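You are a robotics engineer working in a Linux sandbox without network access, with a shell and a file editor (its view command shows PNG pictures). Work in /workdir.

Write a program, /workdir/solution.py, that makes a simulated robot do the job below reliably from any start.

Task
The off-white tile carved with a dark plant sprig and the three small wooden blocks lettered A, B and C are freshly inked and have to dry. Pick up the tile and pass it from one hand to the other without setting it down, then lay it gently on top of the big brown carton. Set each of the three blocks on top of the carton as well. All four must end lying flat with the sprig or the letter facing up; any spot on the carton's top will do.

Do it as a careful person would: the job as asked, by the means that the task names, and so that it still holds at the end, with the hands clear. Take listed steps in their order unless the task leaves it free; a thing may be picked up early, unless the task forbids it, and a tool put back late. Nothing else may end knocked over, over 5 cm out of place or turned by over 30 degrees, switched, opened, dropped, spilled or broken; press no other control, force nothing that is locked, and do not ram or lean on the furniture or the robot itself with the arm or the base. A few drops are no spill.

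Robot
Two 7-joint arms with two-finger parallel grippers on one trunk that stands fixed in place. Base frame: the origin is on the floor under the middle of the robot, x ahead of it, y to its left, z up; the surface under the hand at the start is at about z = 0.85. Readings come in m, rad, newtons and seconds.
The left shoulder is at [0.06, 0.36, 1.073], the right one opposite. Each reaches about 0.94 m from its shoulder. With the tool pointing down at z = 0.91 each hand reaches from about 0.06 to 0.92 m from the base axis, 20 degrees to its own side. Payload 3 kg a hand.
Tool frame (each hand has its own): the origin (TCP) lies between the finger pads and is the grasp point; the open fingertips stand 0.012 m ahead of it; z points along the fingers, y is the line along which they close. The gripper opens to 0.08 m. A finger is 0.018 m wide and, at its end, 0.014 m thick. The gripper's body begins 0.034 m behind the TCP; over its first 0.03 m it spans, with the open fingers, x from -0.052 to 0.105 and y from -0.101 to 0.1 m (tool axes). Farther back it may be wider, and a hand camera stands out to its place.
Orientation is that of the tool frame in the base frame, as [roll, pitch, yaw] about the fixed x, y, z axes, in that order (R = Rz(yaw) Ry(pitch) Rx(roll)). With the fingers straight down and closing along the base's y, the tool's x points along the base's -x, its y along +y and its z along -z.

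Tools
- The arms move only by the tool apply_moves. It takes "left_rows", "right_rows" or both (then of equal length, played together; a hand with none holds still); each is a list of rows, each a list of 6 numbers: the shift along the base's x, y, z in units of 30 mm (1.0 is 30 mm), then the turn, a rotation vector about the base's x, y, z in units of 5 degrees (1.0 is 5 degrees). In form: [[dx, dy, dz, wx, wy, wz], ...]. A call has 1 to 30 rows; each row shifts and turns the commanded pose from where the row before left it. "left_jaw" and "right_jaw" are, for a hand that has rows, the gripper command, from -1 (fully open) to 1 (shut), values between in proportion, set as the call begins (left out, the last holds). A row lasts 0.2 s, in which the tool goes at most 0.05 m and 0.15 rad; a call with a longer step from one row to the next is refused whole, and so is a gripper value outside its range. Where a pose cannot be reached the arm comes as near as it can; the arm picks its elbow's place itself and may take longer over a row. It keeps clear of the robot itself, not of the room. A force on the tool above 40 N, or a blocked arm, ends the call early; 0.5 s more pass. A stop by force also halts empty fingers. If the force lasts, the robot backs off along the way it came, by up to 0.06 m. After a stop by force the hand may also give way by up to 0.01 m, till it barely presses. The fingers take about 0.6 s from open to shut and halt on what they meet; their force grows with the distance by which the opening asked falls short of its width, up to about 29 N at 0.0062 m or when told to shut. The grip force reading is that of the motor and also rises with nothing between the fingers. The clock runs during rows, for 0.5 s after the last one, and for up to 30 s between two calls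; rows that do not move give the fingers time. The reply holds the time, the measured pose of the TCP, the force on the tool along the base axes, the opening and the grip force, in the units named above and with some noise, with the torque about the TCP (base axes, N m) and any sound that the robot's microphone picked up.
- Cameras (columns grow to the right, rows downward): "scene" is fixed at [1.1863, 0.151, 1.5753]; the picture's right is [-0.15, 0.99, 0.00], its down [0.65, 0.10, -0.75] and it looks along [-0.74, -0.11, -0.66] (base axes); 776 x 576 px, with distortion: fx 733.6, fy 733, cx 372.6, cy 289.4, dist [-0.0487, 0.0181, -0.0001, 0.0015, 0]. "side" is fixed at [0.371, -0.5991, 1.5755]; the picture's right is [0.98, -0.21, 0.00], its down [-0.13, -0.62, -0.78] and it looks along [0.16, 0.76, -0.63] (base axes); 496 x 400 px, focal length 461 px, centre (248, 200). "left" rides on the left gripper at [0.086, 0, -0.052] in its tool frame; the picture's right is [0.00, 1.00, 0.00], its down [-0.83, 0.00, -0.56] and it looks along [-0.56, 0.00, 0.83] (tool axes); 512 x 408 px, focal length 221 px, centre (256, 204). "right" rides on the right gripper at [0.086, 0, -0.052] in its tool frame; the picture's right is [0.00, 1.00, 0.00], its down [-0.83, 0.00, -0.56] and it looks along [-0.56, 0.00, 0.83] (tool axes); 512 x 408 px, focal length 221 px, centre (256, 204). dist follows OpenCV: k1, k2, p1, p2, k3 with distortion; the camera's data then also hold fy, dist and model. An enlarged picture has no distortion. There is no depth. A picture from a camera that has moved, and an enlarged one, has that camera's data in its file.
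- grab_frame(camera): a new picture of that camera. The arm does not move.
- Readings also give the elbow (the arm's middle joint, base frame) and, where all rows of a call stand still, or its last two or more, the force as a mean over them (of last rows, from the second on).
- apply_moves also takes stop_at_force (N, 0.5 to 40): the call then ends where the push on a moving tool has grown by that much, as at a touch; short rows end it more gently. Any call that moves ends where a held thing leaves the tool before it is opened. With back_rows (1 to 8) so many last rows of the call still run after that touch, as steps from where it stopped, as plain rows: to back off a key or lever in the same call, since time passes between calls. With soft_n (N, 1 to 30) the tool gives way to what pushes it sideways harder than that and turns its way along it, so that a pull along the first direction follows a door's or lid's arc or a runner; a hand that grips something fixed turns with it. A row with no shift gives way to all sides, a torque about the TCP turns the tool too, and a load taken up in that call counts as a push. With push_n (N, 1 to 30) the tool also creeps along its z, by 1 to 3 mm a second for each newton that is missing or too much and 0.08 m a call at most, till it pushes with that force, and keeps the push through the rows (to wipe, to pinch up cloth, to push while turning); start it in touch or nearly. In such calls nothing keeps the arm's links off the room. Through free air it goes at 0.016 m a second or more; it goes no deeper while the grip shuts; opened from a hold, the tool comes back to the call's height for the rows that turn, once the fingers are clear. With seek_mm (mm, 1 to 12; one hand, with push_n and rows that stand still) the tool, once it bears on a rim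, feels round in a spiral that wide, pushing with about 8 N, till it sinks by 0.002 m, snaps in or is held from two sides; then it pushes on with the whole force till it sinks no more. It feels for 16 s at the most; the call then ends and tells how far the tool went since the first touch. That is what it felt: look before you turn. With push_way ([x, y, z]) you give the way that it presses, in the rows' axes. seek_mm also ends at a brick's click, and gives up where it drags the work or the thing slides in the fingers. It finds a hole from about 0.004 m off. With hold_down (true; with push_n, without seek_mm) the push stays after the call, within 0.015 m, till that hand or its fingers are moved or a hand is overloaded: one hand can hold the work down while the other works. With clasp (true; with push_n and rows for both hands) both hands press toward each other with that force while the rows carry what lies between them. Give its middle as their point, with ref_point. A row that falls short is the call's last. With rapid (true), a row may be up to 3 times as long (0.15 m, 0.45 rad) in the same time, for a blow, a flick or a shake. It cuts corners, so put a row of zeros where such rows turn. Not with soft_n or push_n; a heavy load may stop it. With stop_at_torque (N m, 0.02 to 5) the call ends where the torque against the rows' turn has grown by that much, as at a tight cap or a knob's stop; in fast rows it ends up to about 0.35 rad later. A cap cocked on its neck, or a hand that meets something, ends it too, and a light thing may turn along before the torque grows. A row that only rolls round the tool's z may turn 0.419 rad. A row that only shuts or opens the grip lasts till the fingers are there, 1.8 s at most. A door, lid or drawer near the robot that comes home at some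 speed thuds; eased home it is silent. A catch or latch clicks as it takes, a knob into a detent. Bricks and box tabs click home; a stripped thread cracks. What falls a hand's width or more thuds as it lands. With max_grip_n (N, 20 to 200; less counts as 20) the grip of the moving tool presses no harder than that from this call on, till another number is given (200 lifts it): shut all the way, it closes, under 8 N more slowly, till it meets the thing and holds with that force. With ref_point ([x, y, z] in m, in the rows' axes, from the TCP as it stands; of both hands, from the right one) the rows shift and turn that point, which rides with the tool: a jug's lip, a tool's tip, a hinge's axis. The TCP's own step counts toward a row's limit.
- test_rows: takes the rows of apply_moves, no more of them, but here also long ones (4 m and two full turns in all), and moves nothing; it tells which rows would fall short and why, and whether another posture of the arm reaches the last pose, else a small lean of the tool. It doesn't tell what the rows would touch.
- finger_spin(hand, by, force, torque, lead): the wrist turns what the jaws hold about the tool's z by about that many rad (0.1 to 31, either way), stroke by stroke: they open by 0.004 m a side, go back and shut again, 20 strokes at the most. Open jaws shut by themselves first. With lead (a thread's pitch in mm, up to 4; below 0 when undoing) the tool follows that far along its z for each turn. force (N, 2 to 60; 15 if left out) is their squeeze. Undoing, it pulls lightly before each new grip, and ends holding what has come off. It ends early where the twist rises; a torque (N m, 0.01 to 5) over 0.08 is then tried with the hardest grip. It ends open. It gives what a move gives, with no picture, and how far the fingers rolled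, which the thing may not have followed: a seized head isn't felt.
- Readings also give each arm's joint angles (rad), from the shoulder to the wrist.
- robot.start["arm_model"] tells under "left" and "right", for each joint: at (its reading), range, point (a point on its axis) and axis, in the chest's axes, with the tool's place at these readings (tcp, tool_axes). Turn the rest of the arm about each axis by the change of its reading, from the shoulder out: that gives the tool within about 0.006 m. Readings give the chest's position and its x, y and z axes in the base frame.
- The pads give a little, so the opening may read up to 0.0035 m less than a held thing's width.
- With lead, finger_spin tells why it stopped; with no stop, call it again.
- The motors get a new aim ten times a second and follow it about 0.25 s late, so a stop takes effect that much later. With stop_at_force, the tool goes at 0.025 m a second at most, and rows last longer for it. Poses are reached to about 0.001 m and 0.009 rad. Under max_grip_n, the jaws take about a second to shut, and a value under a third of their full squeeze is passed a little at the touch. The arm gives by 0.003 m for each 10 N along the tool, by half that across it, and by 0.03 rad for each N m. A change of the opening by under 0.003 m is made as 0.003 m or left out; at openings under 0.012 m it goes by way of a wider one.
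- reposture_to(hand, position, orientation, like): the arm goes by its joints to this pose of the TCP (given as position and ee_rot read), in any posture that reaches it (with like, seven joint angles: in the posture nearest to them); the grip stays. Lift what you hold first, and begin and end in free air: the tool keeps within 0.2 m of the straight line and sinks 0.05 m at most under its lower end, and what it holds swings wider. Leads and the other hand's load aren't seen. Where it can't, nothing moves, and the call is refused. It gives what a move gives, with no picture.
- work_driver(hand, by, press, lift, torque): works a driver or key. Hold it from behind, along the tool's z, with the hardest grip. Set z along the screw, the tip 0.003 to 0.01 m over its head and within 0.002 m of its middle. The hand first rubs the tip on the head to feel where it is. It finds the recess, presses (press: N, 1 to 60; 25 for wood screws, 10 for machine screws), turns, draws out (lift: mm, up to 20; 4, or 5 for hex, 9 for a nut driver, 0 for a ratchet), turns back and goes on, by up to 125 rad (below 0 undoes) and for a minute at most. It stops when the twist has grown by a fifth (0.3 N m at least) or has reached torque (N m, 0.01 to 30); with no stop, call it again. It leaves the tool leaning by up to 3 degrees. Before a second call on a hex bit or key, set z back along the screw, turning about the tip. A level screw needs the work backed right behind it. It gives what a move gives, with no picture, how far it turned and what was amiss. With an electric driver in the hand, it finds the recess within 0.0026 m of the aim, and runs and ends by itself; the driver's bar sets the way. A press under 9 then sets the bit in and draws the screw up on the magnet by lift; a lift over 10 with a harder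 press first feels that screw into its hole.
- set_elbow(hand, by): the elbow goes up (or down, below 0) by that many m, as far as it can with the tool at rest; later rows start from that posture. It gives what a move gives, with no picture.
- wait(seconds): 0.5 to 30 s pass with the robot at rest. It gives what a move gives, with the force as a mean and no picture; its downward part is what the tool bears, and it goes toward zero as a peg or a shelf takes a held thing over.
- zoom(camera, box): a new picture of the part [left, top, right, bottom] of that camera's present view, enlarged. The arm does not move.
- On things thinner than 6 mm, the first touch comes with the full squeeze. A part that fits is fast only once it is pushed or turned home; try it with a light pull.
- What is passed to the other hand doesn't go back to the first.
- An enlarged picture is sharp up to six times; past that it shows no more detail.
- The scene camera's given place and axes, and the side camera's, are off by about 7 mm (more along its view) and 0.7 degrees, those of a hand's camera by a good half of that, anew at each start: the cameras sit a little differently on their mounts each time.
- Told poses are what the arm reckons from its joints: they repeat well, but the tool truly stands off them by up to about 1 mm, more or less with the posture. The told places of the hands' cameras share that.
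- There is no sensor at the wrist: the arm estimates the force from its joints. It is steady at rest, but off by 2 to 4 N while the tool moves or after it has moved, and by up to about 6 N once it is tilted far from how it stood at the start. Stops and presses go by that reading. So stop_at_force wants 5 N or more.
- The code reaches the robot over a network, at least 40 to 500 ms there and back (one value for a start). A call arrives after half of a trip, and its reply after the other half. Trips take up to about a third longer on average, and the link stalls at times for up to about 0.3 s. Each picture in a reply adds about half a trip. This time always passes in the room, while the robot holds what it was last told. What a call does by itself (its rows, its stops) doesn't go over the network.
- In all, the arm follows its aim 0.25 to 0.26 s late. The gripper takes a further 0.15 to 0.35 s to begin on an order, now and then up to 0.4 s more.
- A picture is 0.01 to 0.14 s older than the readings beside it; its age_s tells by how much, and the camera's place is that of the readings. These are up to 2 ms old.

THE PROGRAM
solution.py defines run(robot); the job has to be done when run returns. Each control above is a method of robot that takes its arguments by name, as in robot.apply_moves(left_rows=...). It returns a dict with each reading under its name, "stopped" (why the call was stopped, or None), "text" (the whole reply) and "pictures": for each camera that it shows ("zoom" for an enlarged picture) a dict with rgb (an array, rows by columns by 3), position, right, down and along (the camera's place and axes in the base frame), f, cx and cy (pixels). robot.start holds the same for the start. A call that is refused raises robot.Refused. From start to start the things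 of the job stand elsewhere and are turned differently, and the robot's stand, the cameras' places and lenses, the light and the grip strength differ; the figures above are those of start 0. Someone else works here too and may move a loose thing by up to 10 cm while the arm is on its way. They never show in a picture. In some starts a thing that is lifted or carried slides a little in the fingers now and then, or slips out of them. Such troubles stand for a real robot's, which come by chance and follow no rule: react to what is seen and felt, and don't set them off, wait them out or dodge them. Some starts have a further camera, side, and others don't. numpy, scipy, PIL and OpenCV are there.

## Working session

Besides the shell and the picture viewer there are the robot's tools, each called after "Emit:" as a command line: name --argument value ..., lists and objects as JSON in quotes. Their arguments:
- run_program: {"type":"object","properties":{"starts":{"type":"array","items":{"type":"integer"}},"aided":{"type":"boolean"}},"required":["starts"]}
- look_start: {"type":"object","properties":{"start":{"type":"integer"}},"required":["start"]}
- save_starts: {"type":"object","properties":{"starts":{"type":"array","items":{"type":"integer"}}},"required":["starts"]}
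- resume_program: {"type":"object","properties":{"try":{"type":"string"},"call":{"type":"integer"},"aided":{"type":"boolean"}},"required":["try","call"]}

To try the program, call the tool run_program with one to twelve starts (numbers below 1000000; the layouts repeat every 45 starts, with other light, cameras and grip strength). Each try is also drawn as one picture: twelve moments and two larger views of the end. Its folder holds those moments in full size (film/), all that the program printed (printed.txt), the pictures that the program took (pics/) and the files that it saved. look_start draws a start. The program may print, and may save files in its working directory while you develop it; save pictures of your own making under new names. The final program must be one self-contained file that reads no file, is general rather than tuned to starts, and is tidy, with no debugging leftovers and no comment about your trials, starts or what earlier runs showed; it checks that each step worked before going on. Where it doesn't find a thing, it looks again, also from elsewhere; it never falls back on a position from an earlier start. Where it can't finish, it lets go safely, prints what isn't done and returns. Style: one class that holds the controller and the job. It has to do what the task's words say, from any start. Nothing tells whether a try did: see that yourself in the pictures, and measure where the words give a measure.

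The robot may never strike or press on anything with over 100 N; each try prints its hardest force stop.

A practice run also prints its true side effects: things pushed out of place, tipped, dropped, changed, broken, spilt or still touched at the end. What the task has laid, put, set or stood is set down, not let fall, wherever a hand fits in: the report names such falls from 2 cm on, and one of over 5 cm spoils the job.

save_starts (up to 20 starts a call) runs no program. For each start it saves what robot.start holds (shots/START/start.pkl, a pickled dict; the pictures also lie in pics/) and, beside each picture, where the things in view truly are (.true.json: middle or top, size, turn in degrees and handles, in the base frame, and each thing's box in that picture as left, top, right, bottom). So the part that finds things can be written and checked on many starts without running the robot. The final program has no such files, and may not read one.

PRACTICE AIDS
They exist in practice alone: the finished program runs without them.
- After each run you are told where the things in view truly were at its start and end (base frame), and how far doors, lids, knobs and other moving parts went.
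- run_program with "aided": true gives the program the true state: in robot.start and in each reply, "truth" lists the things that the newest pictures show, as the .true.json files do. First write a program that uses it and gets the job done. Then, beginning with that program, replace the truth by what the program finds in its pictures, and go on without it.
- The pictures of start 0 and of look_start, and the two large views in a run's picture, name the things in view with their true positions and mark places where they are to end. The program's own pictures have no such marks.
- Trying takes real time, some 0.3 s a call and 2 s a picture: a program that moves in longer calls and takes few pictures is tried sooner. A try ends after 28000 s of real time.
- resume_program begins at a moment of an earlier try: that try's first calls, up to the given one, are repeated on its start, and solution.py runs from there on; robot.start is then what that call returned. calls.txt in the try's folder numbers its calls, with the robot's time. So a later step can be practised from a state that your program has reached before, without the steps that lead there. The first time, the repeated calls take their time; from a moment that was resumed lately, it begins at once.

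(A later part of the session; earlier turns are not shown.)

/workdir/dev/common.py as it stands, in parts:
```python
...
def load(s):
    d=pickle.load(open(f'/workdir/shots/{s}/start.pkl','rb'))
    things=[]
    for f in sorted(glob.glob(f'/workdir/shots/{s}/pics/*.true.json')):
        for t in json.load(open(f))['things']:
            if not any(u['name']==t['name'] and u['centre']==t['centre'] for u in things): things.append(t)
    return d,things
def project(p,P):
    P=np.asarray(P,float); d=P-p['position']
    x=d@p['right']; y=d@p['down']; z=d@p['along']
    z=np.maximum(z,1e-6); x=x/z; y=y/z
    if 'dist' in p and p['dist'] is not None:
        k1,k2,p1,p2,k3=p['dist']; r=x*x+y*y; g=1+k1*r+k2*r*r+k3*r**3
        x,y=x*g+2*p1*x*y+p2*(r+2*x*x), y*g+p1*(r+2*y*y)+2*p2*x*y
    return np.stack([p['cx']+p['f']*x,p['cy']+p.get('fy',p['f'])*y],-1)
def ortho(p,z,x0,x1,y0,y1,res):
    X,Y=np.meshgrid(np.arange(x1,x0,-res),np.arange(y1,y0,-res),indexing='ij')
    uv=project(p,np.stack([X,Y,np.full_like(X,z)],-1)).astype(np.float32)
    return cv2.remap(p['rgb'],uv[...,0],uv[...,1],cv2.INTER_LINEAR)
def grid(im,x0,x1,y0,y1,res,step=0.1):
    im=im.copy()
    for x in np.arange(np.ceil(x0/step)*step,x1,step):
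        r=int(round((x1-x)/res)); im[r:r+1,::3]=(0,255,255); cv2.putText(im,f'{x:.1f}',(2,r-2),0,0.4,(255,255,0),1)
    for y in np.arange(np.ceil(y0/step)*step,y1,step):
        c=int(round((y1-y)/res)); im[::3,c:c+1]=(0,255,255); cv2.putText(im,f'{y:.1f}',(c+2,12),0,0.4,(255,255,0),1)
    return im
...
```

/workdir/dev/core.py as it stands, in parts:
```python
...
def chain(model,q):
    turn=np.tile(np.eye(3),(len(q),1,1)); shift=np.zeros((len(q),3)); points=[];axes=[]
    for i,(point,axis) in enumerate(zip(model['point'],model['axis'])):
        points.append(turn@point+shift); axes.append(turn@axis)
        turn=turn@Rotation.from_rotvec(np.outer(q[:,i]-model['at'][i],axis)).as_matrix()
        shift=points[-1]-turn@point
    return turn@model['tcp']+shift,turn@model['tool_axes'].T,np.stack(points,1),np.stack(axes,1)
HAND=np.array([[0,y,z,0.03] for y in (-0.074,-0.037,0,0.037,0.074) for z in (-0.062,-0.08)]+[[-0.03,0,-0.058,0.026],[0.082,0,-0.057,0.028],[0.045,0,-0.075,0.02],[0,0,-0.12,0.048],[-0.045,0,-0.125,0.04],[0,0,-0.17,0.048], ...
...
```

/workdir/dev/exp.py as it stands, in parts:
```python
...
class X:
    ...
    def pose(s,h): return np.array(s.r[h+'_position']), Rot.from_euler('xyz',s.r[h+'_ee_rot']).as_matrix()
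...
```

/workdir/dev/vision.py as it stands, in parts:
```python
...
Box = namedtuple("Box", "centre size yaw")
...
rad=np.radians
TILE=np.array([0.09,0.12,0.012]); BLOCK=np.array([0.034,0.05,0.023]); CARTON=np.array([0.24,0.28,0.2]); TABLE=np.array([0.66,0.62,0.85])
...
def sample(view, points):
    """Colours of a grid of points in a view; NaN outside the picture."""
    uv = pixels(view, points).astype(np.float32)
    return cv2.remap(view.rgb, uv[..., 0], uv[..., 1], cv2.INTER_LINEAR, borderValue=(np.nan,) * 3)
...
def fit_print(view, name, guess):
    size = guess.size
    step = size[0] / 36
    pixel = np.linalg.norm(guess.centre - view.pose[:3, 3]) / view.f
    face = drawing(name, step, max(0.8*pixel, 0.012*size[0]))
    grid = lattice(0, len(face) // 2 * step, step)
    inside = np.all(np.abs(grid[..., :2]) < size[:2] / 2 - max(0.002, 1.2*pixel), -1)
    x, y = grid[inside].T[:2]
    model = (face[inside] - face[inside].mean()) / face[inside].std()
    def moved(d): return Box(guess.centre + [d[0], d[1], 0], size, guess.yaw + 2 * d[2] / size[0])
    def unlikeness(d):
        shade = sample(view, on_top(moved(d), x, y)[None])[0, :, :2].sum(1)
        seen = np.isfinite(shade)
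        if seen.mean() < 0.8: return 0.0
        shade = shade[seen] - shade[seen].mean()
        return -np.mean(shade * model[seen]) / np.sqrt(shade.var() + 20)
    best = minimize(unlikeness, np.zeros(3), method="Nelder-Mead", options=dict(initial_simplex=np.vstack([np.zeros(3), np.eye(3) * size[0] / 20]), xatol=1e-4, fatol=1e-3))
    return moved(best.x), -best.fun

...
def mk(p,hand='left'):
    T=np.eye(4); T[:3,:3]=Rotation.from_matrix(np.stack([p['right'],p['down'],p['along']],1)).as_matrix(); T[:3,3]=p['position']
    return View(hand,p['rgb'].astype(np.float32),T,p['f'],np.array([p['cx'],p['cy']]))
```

View /workdir/dev/o.png

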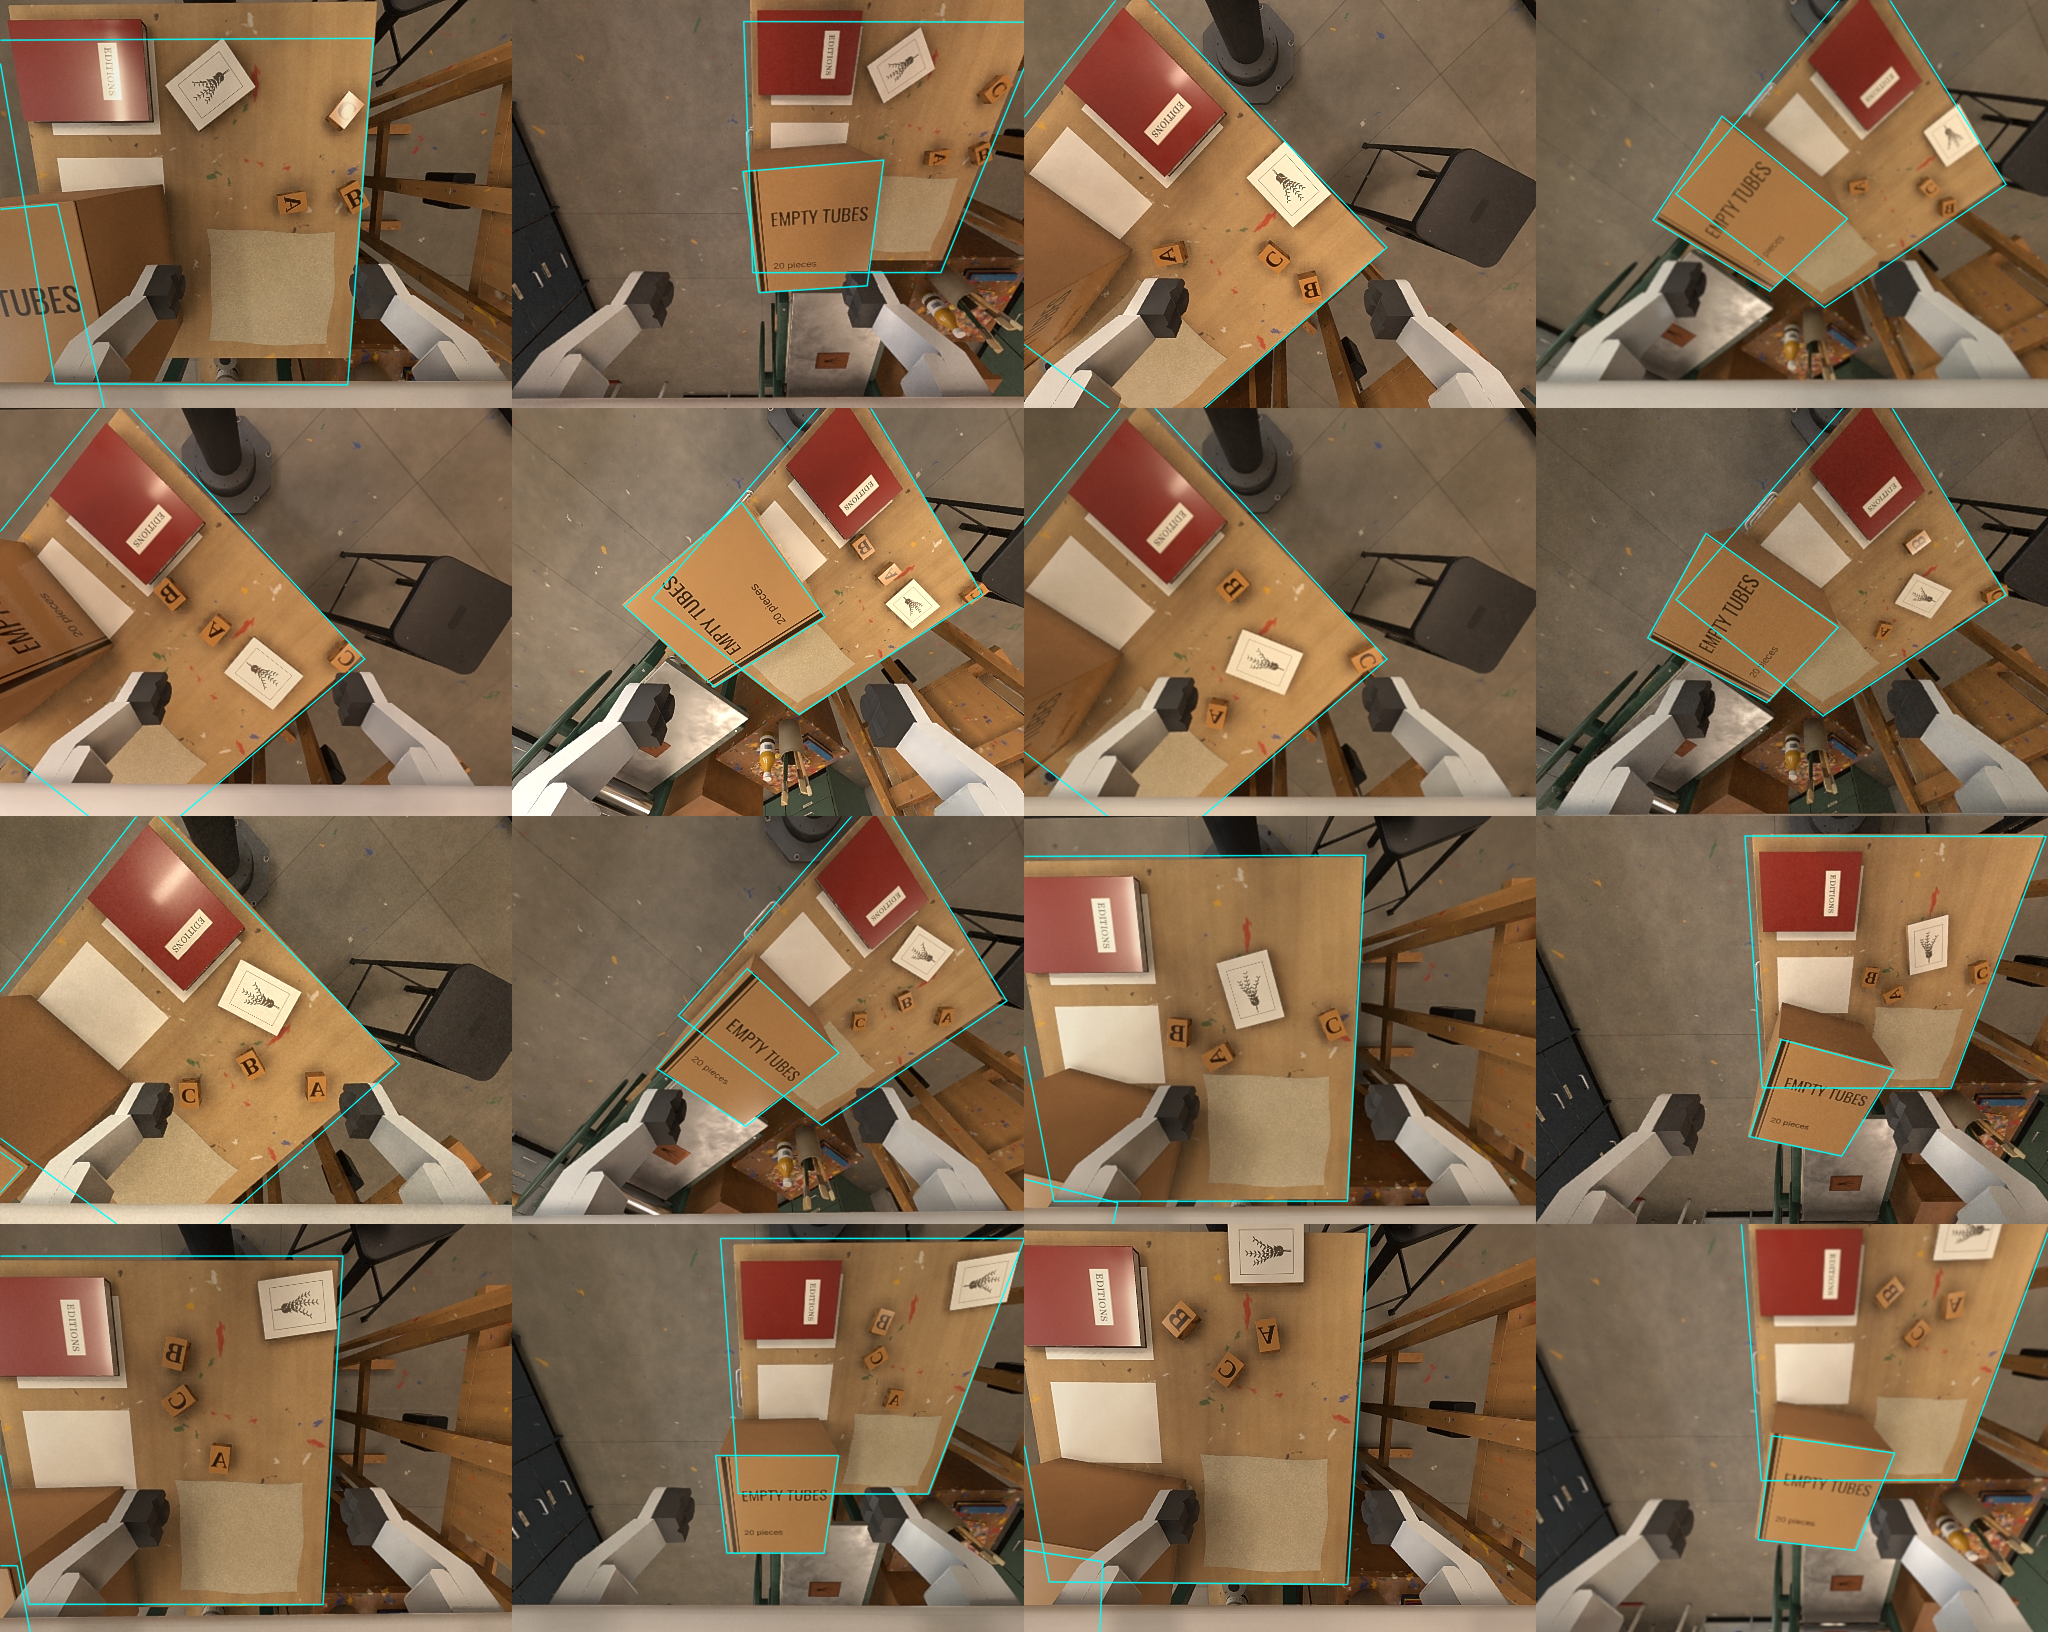

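```bash
cd /workdir/dev; cat > t7.py <<'E'
import pickle,time,numpy as np,cv2
from common import *
ims=[]
for s in (0,64,78,51):
    P=pickle.load(open(f'/workdir/runs/006_start{s}/views.pkl','rb'))
    ims.append(np.vstack([grid(ortho(P[i],0.85,0.2,1.1,-0.4,0.5,0.002),0.2,1.1,-0.4,0.5,0.002,0.05) for i in (2,1)]))
cv2.imwrite('o.png',np.hstack(ims)[...,::-1])
E
python t7.py
```

```text
(no output)
```

View /workdir/dev/o.png

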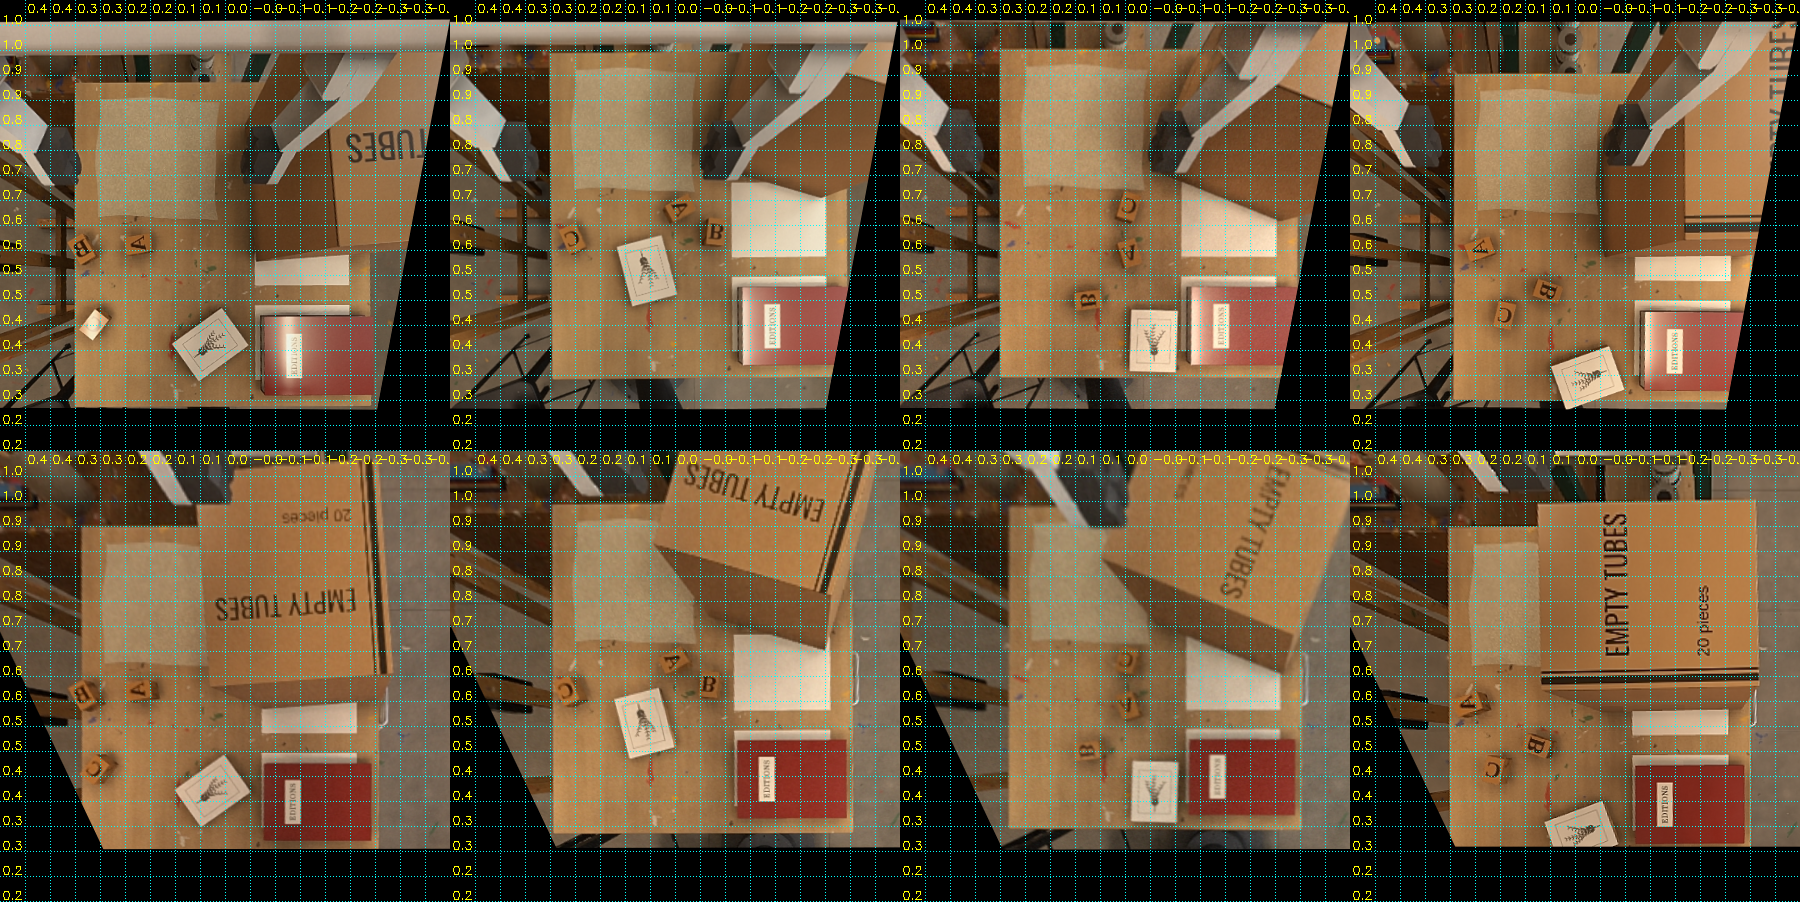

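```bash
cd /workdir/dev; cat > t8.py <<'E'
import pickle,time,numpy as np,cv2
from common import *
from scipy.spatial.transform import Rotation
ims=[]
for s in range(6):
    d,T=load(s)
    for h in ('left','right'):
        p=d['pictures'][h]; R=Rotation.from_euler('xyz',d[h+'_ee_rot']).as_matrix(); t=np.array(d[h+'_position'])
        print(s,h,np.round((np.array(p['position'])-t)@R,4),np.round(np.array(p['along'])@R,3),p['f'],p['cx'],p['cy'],p['rgb'].shape,d[h+'_grip_width'])
        im=cv2.resize(p['rgb'][240:400,40:472],None,fx=2,fy=2,interpolation=cv2.INTER_CUBIC)
        for sy in (-1,1):
            for x in (-0.009,0.009):
                for y,z in ((0.04,0.012),(0.054,0.012),(0.04,-0.006)):
                    uv=project(p,t+R@[x,sy*y,z]); cv2.circle(im,tuple(np.rint((uv-[40,240]+0.5)*2-0.5).astype(int)),2,(0,255,0),-1)
        ims.append(im)
cv2.imwrite('o.png',np.vstack([np.hstack(ims[i:i+2]) for i in range(0,8,2)])[...,::-1])
E
python t8.py
```

```text
0 left [ 0.0866 -0.0002 -0.0523] [-0.56  -0.001  0.828] 220.7 256.0 204.0 (408, 512, 3) 0.0799
0 right [ 0.0868  0.0005 -0.053 ] [-0.56  -0.     0.828] 220.7 256.0 204.0 (408, 512, 3) 0.0799
1 left [ 0.0865 -0.0003 -0.052 ] [-0.563 -0.001  0.827] 220.7 256.0 204.0 (408, 512, 3) 0.08
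1 right [ 0.0867 -0.0004 -0.0528] [-0.562 -0.     0.827] 220.7 256.0 204.0 (408, 512, 3) 0.08
2 left [ 0.0863  0.0001 -0.0525] [-0.561  0.     0.828] 220.7 256.0 204.0 (408, 512, 3) 0.0799
2 right [ 0.0859  0.0001 -0.0531] [-0.561 -0.     0.828] 220.7 256.0 204.0 (408, 512, 3) 0.0799
3 left [ 0.0861 -0.0002 -0.0523] [-0.562 -0.001  0.827] 220.7 256.0 204.0 (408, 512, 3) 0.08
3 right [ 0.0858  0.0002 -0.0528] [-0.562 -0.002  0.827] 220.7 256.0 204.0 (408, 512, 3) 0.08
4 left [ 0.0865  0.0001 -0.0523] [-0.562 -0.     0.827] 220.7 256.0 204.0 (408, 512, 3) 0.08
4 right [ 0.086   0.0004 -0.053 ] [-0.562 -0.     0.827] 220.7 256.0 204.0 (408, 512, 3) 0.08
5 left [ 0.0863  0.     -0.0523] [-0.562 -0.001  0.827] 220.7 256.0 204.0 (408, 512, 3) 0.0802
5 right [ 0.0862 -0.0005 -0.053 ] [-0.562 -0.     0.827] 220.7 256.0 204.0 (408, 512, 3) 0.0802
```

View /workdir/dev/o.png

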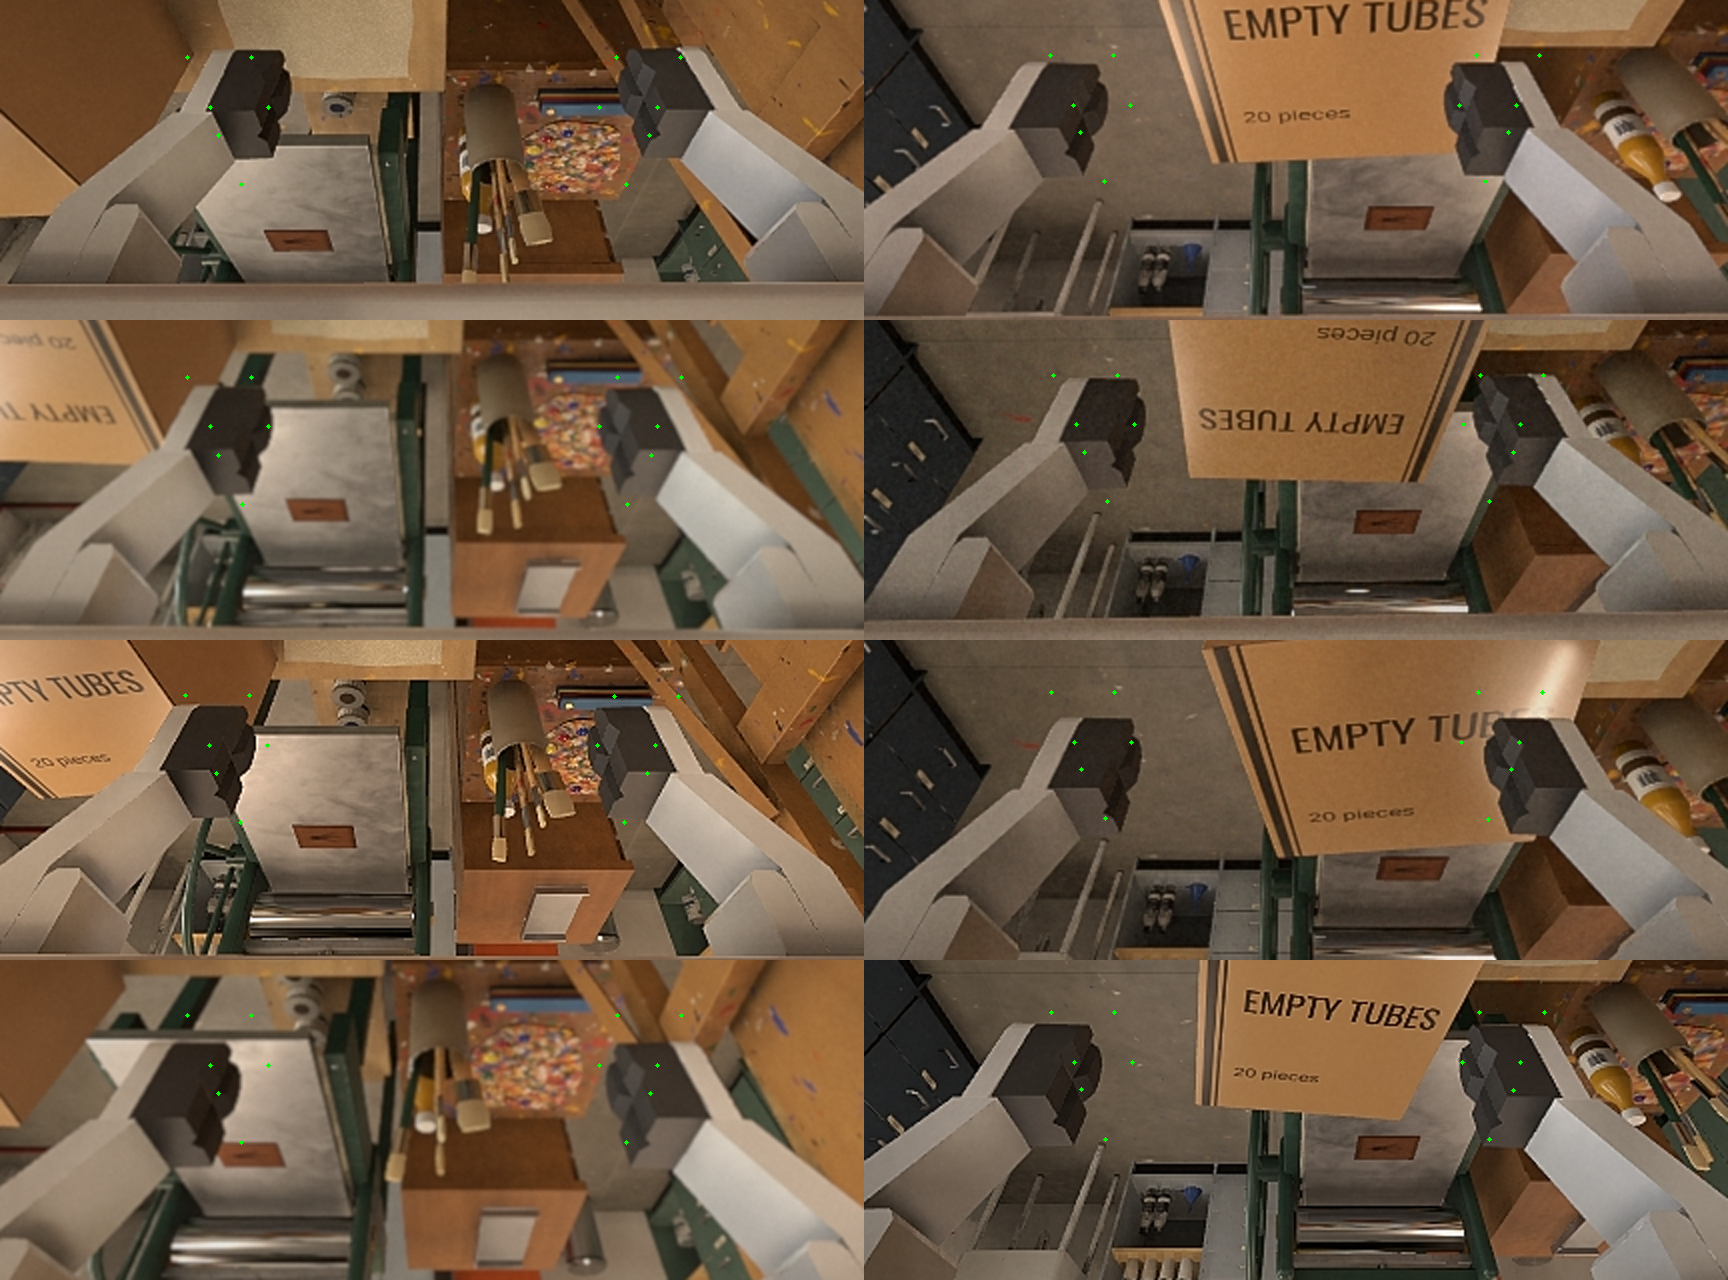

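```bash
cd /workdir/dev; cat > t9.py <<'E'
import pickle,time,numpy as np,cv2
from common import *
from vision import *
from scipy.spatial.transform import Rotation
np.set_printoptions(precision=2,suppress=True,linewidth=200)
def mount(view,p,R,width,C):
    run=np.linspace(0.002,0.013,8)[:,None]
    seam=np.vstack([C+run*[0,0,1],C+run*[-1,0,0]])+[0,width/2,0]
    out=np.vstack([np.tile([0,0.0007,0],(8,1)),np.tile([0,0,-0.001],(8,1))])
    pts=np.vstack([(seam+s*out)*[1,side,1] for s in (1,-1) for side in (1,-1)])
    best=np.zeros(3)
    for step in (0.001,0.0002):
        shifts=best+np.mgrid[-11:12,-11:12,-11:12].reshape(3,-1).T*step
        shade=np.log(sample(view,p+(pts-shifts[:,None])@R.T)[...,2]+10)
        score=np.tanh(shade[:,:32]-shade[:,32:]).mean(1)
        best=shifts[np.nanargmax(score)]
    return best,np.nanmax(score)
D=[load(s) for s in range(45)]
C=np.array([0.009,0.010,-0.006])
for it in range(3):
    out=[]
    for d,T in D:
        for h in ('left','right'):
            R=Rotation.from_euler('xyz',d[h+'_ee_rot']).as_matrix(); t=np.array(d[h+'_position'])
            b,sc=mount(mk(d['pictures'][h]),t,R,d[h+'_grip_width'],C); out.append(np.r_[b*1000,sc])
    out=np.array(out); print(C*1000,'mean',out.mean(0),'sd',out.std(0),out.min(0),out.max(0), out[::2].mean(0),out[1::2].mean(0))
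    if it<2: C=C-out.mean(0)[:3]/1000*[1,0,1]
pickle.dump(out,open('mount.pkl','wb'))
# errors on things
E0=[];E1=[]
for s,(d,T) in enumerate(D):
    for k,h in enumerate(('left','right')):
        R=Rotation.from_euler('xyz',d[h+'_ee_rot']).as_matrix()
        v=mk(d['pictures'][h]); P=v.pose.copy(); P[:3,3]+=R@out[2*s+k,:3]/1000; v1=v._replace(pose=P)
        for t in T:
            if t['name']!='lino block': continue
            c=np.array(t['centre']); 
            res=[]
            for vv in (v,v1):
                b,sc=max((fit_print(vv,'tile',Box(c,TILE,rad(t['yaw']+a))) for a in (0,180)),key=lambda p:p[1]); res.append(np.r_[(b.centre-c)[:2]*1000,sc])
            if min(r[2] for r in res)>0.78: E0.append(res[0]);E1.append(res[1])
E0=np.array(E0);E1=np.array(E1); print(len(E0),E0.mean(0),E0.std(0),E1.mean(0),E1.std(0),np.abs(E0).max(0),np.abs(E1).max(0))
E
python t9.py
```

```text
[ 9. 10. -6.] mean [ 0.99 -0.15 -1.27  0.81] sd [3.24 2.75 4.13 0.03] [-10.    -7.6  -10.8    0.74] [ 6.8   5.6  10.2   0.88] [ 0.59 -0.08 -0.92  0.82] [ 1.39 -0.21 -1.62  0.79]
[ 8.01 10.   -4.73] mean [-0.01 -0.15 -0.    0.81] sd [3.24 2.74 4.13 0.03] [-11.    -7.6   -9.6    0.74] [ 6.    5.6  11.4   0.88] [-0.42 -0.08  0.35  0.82] [ 0.4  -0.21 -0.36  0.79]
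[ 8.02 10.   -4.73] mean [ 0.   -0.15 -0.    0.81] sd [3.25 2.74 4.13 0.03] [-11.    -7.6   -9.6    0.74] [ 6.    5.6  11.4   0.88] [-0.41 -0.08  0.35  0.82] [ 0.42 -0.21 -0.35  0.79]
41 [-0.3  -0.88  0.87] [4.82 4.49 0.04] [-0.48 -0.66  0.87] [2.55 2.33 0.04] [16.21 12.17  0.96] [5.44 8.6  0.96]
```

```bash
cd /workdir/dev; cat > t10.py <<'E'
from common import *
np.set_printoptions(precision=3,suppress=True,linewidth=200)
D=[load(s) for s in range(45)]
for k in ('left_position','right_position','left_ee_rot','right_ee_rot','left_joint angles','right_joint angles','chest position','left_grip_width'):
    a=np.array([d[k] for d,T in D]); print(k,a.min(0),a.max(0))
for n in ('lino block','type block','stock carton','edition book','etching paper','press felt'):
    a=np.array([t['centre']+t['size'] for d,T in D for t in T if t['name']==n]); print(n,len(a),a.min(0),a.max(0))
print(D[0][0]['arm_model']['left']['range']); print([k for k in D[0][0]])
print(D[0][0]['pictures']['left'].keys())
E
python t10.py; grep -n "apply_moves" /workdir/runs/005_start0/calls.txt | cut -c1-220 | head -20
```

```text
left_position [0.43  0.184 1.195] [0.628 0.395 1.296]
right_position [ 0.45  -0.307  1.193] [ 0.655 -0.126  1.302]
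left_ee_rot [-3.142 -0.002 -3.142] [3.142 0.002 3.142]
right_ee_rot [-3.142 -0.002 -3.142] [3.142 0.002 3.142]
left_joint angles [-0.037 -0.564 -0.031  1.461 -0.007  1.389 -0.068] [0.218 0.087 0.164 2.299 0.054 1.651 0.346]
right_joint angles [ 0.061 -0.485  0.038  1.415 -0.019  1.37   0.098] [0.337 0.229 0.175 2.155 0.056 1.676 0.469]
chest position [-0.    -0.     1.073] [0.    0.    1.073]
left_grip_width 0.0799 0.0802
lino block 45 [ 0.328 -0.005  0.856  0.09   0.12   0.012] [0.733 0.281 0.856 0.09  0.12  0.012]
type block 135 [ 0.332 -0.039  0.862  0.034  0.05   0.023] [0.813 0.331 0.862 0.034 0.05  0.023]
stock carton 45 [ 0.668 -0.317  0.95   0.24   0.28   0.2  ] [ 0.87  -0.077  0.95   0.24   0.28   0.2  ]
edition book 39 [ 0.4   -0.18   0.859  0.15   0.21   0.018] [0.45  0.014 0.859 0.15  0.21  0.018]
1:1 2.4 s apply_moves
3:3 4.9 s apply_moves
4:4 8.8 s apply_moves
6:6 10.0 s apply_moves
8:8 12.6 s apply_moves
9:9 16.3 s apply_moves
10:10 18.0 s apply_moves
12:12 20.1 s apply_moves
14:14 21.6 s apply_moves
16:16 24.1 s apply_moves
19:19 26.5 s apply_movesTraceback (most recent call last):
  File "/workdir/dev/t10.py", line 7, in <module>
    a=np.array([t['centre']+t['size'] for d,T in D for t in T if t['name']==n]); print(n,len(a),a.min(0),a.max(0))
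                            ~^^^^^^^^
KeyError: 'size'
```

```bash
cd /workdir/dev; cat > job.py <<'E'
"""Pass the inked tile from hand to hand, then set it and three type blocks on the carton.

The tile is wider than the jaws open, so the left hand slides it partly over the table's edge,
where the right hand can pinch its blank end. The left hand takes it by the other end, lays it on
the carton's rim and pushes it in. The blocks are gripped by their sides.

Poses are 4 x 4 matrices in the base frame, mostly in batches. Angles are in degrees.
"""
from collections import namedtuple

import cv2
import numpy as np
from numpy.linalg import inv, norm
from scipy.optimize import minimize
from scipy.spatial.distance import cdist
from scipy.spatial.transform import Rotation

Box = namedtuple("Box", "pose size")
View = namedtuple("View", "rgb pose focal centre")
Plan = namedtuple("Plan", "cost choice route steps joints")

OTHER = {"left": "right", "right": "left"}
BLOCKS = ("A", "B", "C")
ITEMS = ("tile", *BLOCKS)
SIZES = {"table": np.array([0.66, 0.6, 0.85]), "carton": np.array([0.24, 0.28, 0.2]),
         "book": np.array([0.15, 0.21, 0.018]), "tile": np.array([0.09, 0.12, 0.012]),
         **dict.fromkeys(BLOCKS, np.array([0.034, 0.05, 0.023]))}
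TABLE_TOP = SIZES["table"][2]
CARTON_TOP = TABLE_TOP + SIZES["carton"][2]

# The prints as pen strokes, in mm from the middle of the face: width, then x, y of each point.
PRINTS = {
    "tile": [(1, -32.5, -43.4, 32.5, -43.4, 32.5, 43.4, -32.5, 43.4, -32.5, -43.4),
             (2, 1, -39, 1, -25), (14, 1.3, -20, 0, -8), (4, -1, -5, -1.3, 31),
             (4, -3, -8, -15.5, 19), (4, 3, -8, 19, 19)],
    "A": [(6, -0.6, 11, -8, -10.5), (2.6, 2.4, 12.5, 11.9, -12.3), (2.2, -3, -3.6, 8, -3.6),
          (1.8, -13.3, -12.5, -3, -12.5), (1.8, 7.3, -12.5, 13.8, -12.5)],
    "B": [(6.8, 7.2, 11.3, 7.2, -10.8), (2, 13.3, 13.7, -4, 13.7), (2, 13.3, -13.1, -5, -13.1),
          (2, 4, 1.1, -5, 1.1), (6.6, -6.3, 10.5, -7.6, 8, -6.3, 5.3),
          (6.8, -8, -2.6, -9.9, -6, -8, -9.8)],
    "C": [(6.6, 7.6, 8, 9.9, 2.5, 9.9, -2.5, 7.6, -7.6),
          (2.2, -10.1, 7, -10.1, 11.7, -2, 13.1, 4, 12.3, 8, 9),
          (2.2, -10.3, -6, -9.8, -11.3, -2, -12.6, 4, -11.8, 8, -8.5)],
}
LIKENESS = {"tile": 0.76, **dict.fromkeys(BLOCKS, 0.86)}

# Tool orientations: fingers down, and fingers ahead with one jaw above the other.
DOWN = np.diag([-1.0, 1, -1, 1])
LEVEL = np.array([[0.0, 0, 1, 0], [-1, 0, 0, 0], [0, -1, 0, 0], [0, 0, 0, 1]])
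LENS = (0.086, 0, -0.052)
# Where the lens goes for an overview (x, y, z, yaw, tilt); the last place is the hand's rest.
LOOKOUTS = {"right": [(0.50, -0.24, 1.42, 0, 10), (0.36, -0.34, 1.42, 15, 0)],
            "left": [(0.55, 0.17, 1.27, 0, 25), (0.38, 0.28, 1.36, 0, 15)]}

# The hand and one shut finger as balls in the tool frame: x, y, z, radius.
PALM = np.array([(0, y, z, 0.03) for y in (-0.074, -0.037, 0, 0.037, 0.074) for z in (-0.062, -0.08)]
                + [(-0.03, 0, -0.058, 0.026), (0.082, 0, -0.057, 0.028), (0.045, 0, -0.075, 0.02),
                   (0, 0, -0.12, 0.048), (-0.045, 0, -0.125, 0.04), (0, 0, -0.17, 0.048),
                   (0, 0, -0.235, 0.052)])
FINGER = np.array([(-0.003, 0.007, 0.004, 0.008), (0.003, 0.007, 0.004, 0.008),
                   (0, 0.011, -0.011, 0.011), (0, 0.014, -0.028, 0.013)])
PINCH_OPENING = 0.044
HOVER = 0.08


# ---------------------------------------------------------------- geometry

def frame(x=0, y=0, z=0, yaw=0, pitch=0):
    """Poses from shifts and angles; the arguments broadcast."""
    x, y, z, yaw, pitch = np.broadcast_arrays(x, y, z, yaw, pitch)
    turns = Rotation.from_euler("ZY", np.c_[yaw.ravel(), pitch.ravel()], degrees=True)
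    poses = np.tile(np.eye(4), x.shape + (1, 1))
    poses[..., :3, :3] = turns.as_matrix().reshape(x.shape + (3, 3))
    poses[..., :3, 3] = np.stack([x, y, z], -1)
    return poses


def choices(*values):
    """Every combination of the values, as one flat array for each argument."""
    return [grid.ravel() for grid in np.meshgrid(*values, indexing="ij")]


def sequence(*poses):
    """Batches of poses joined into a batch of paths."""
    return np.stack(np.broadcast_arrays(*poses), -3)


def place(poses):
    return poses[..., :3, 3]


def heading(poses):
    return np.degrees(np.arctan2(poses[..., 1, 0], poses[..., 0, 0]))


def apply(poses, points):
    return np.asarray(points) @ poses[..., :3, :3].swapaxes(-1, -2) + place(poses)[..., None, :]


def turn_between(start, goal):
    turns = goal[..., :3, :3] @ start[..., :3, :3].swapaxes(-1, -2)
    return Rotation.from_matrix(turns.reshape(-1, 3, 3)).as_rotvec().reshape(turns.shape[:-1])


def span(start, goal, lever=0.3):
    """The length of a move, in which a turn counts as the arc of a lever."""
    return np.maximum(norm(place(goal) - place(start), axis=-1),
                      lever * norm(turn_between(start, goal), axis=-1))


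def between(start, goal, count):
    """Evenly spaced poses on the way from one batch of poses to another, ending at the goal."""
    turn = turn_between(start, goal)
    for share in np.arange(1, count + 1) / count:
        poses = start + share * (goal - start)
        poses[:, :3, :3] = Rotation.from_rotvec(share * turn).as_matrix() @ start[:, :3, :3]
        yield poses


def top(box):
    return box.pose @ frame(z=box.size[2] / 2)


def gap(points, box, axes=3):
    """Distance of points from a box, negative inside it; with two axes, as seen from above."""
    beyond = (np.abs((points - place(box.pose)) @ box.pose[:3, :3]) - box.size / 2)[..., :axes]
    return norm(np.maximum(beyond, 0), axis=-1) + np.minimum(beyond.max(-1), 0)


def rim(size, spacing, inset=0.0):
    """Frames along the edges of a box's top, in the box's frame, with x pointing inward."""
    sides = []
    for side in range(4):
        depth, half = size[side % 2] / 2, size[1 - side % 2] / 2 - inset
        along = np.linspace(-half, half, round(2 * half / spacing) + 1)
        sides.append(frame(yaw=90 * side) @ frame(-depth, along, size[2] / 2))
    return np.concatenate(sides)


def footprint_gaps(poses, size, boxes):
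    """How far a thing at each of the poses is from each of the boxes, as seen from above."""
    points = apply(poses, np.vstack([place(rim(size, 0.025)), np.zeros(3)]))
    return np.stack([gap(points, box, 2).min(-1) for box in boxes], -1)


def spots_on(box, spacing, inset):
    """A grid of x and y on a box's top, in the box's frame."""
    return choices(*(np.linspace(-half, half, round(2 * half / spacing) + 1)
                     for half in box.size[:2] / 2 - inset))


def pinches(tiles, skews):
    """Level tool poses at both ends of each tile, aimed at its middle."""
    end, skew = choices((90, -90), skews)
    reach = SIZES["tile"][1] / 2 / np.cos(np.radians(skew)) - 0.009
    return tiles[..., None, :, :] @ frame(yaw=end + skew) @ frame(-reach) @ LEVEL


def with_lens_at(x, y, z, yaw, tilt):
    return frame(x, y, z, yaw, tilt) @ DOWN @ inv(frame(*LENS))


# ---------------------------------------------------------------- arm model

def chain(model, joints):
    """Tool poses, and a point on each joint's axis with that axis, for a batch of joint angles."""
    turns = ((joints - model["at"])[..., None] * model["axis"]).reshape(-1, 3)
    turns = Rotation.from_rotvec(turns).as_matrix().reshape(-1, 7, 3, 3)
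    turn, shift, points, axes = np.tile(np.eye(3), (len(joints), 1, 1)), 0, [], []
    for i, (point, axis) in enumerate(zip(model["point"], model["axis"])):
        points.append(turn @ point + shift)
        axes.append(turn @ axis)
        turn = turn @ turns[:, i]
        shift = points[-1] - turn @ point
    tool = np.tile(np.eye(4), (len(joints), 1, 1))
    tool[:, :3, :3], tool[:, :3, 3] = turn @ model["tool_axes"].T, turn @ model["tcp"] + shift
    return tool, np.stack(points, 1), np.stack(axes, 1)


def solve(model, joints, goals):
    """The least change of the joints that brings the tool to goals close by."""
    for _ in range(3):
        tool, points, axes = chain(model, joints)
        twist = np.cross(tool[:, :3, :3], goals[:, :3, :3], axis=1).sum(2) / 2
        error = np.c_[place(goals) - place(tool), 0.3 * twist]
        effect = np.concatenate([np.cross(axes, place(tool)[:, None] - points), 0.3 * axes], 2)
        pull = np.linalg.solve(effect.swapaxes(1, 2) @ effect + 1e-4 * np.eye(6), error[..., None])
        joints = np.clip(joints + (effect @ pull)[..., 0], *model["range"].T)
    return joints, norm(error, axis=1)


def arm_balls(model, joints, opening):
    """Centres and radii of balls that cover the arm, the hand and the fingers."""
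    tool, points, axes = chain(model, joints)
    shoulder, elbow, wrist = points[:, 1], points[:, 3], points[:, 4]
    fore = axes[:, 4] * np.sign(((wrist - elbow) * axes[:, 4]).sum(1))[:, None]
    arm = [(shoulder + 0.75 * (points[:, 2] - shoulder), 0.065), (elbow + 0.055 * axes[:, 3], 0.065),
           (elbow - 0.055 * axes[:, 3], 0.065), (wrist - 0.31 * fore, 0.062),
           (wrist - 0.23 * fore, 0.06), (wrist - 0.15 * fore + 0.05 * axes[:, 5], 0.05),
           (wrist - 0.075 * fore + 0.08 * axes[:, 5], 0.045), (wrist + 0.07 * axes[:, 5], 0.06),
           (wrist, 0.058)]
    finger = FINGER[:, :3] + np.reshape(opening, (-1, 1, 1)) * [0, 0.5, 0]
    centres = [np.stack([centre for centre, _ in arm], 1), apply(tool, PALM[:, :3]),
               apply(tool, finger), apply(tool, finger * [1, -1, 1])]
    return np.concatenate(centres, 1), np.r_[[r for _, r in arm], PALM[:, 3], FINGER[:, 3], FINGER[:, 3]]


# ---------------------------------------------------------------- vision

def pixels(view, points):
    local = (points - place(view.pose)) @ view.pose[:3, :3]
    return view.focal * local[..., :2] / np.maximum(local[..., 2:], 1e-3) + view.centre


def sample(view, points):
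    """The colours of a grid of points; NaN where the view doesn't show them."""
    at = pixels(view, points).astype(np.float32)
    return cv2.remap(view.rgb, at[..., 0], at[..., 1], cv2.INTER_LINEAR, borderValue=(np.nan,) * 3)


def lattice(middle, reach, step):
    """A level square grid of points, with x along its columns and y along its rows."""
    ticks = np.arange(-round(reach / step), round(reach / step) + 1) * step
    x, y = np.meshgrid(ticks, ticks)
    return middle + np.stack([x, y, 0 * x], -1)


def colour(rgb):
    return np.log(rgb + 12)


def warmth(rgb):
    return colour(rgb[..., :1]) - colour(rgb[..., 2:])


def redness(rgb):
    return colour(rgb[..., :1]) - colour(rgb[..., 1:2])


def polish(misfit, box, stride):
    """The box, shifted and turned a little to where it fits best, and its misfit there."""
    def moved(by):
        return Box(box.pose @ frame(by[0], by[1], yaw=np.degrees(2 * by[2] / box.size[0])), box.size)

    options = dict(initial_simplex=np.eye(4, 3, -1) * stride, xatol=1e-4, fatol=1e-3)
    best = minimize(lambda by: misfit(moved(by)), np.zeros(3), method="Nelder-Mead", options=options)
    return moved(best.x), best.fun


def find_mount(view, tool, opening):
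    """How far a hand's camera sits off its told place, from the seams of the finger pads."""
    run = np.linspace(0.002, 0.013, 8)[:, None]
    seam = np.vstack([run * [0, 0, 1], run * [-1, 0, 0]]) + [0.008, 0.01 + opening / 2, -0.0047]
    to_white = np.repeat([[0, 0.0007, 0], [0, 0, -0.001]], len(run), 0)
    points = np.vstack([(seam + way * to_white) * [1, side, 1] for way in (1, -1) for side in (1, -1)])
    offset = np.zeros(3)
    for step in (0.001, 0.0002):
        trials = offset + np.stack(choices(*[np.arange(-14, 15) * step] * 3), 1)
        white, pad = np.split(colour(sample(view, apply(tool, points - trials[:, None])))[..., 2], 2, 1)
        offset = trials[np.nanargmax(np.tanh(white - pad).mean(1))]
    return offset


def drawing(name, step, blur):
    """The face of an item as a square picture, 1 where it is blank and 0 where it is inked."""
    side, fine = 2 * round(SIZES[name][1] / 2 / step) + 1, 9
    scale = fine * 0.001 / step
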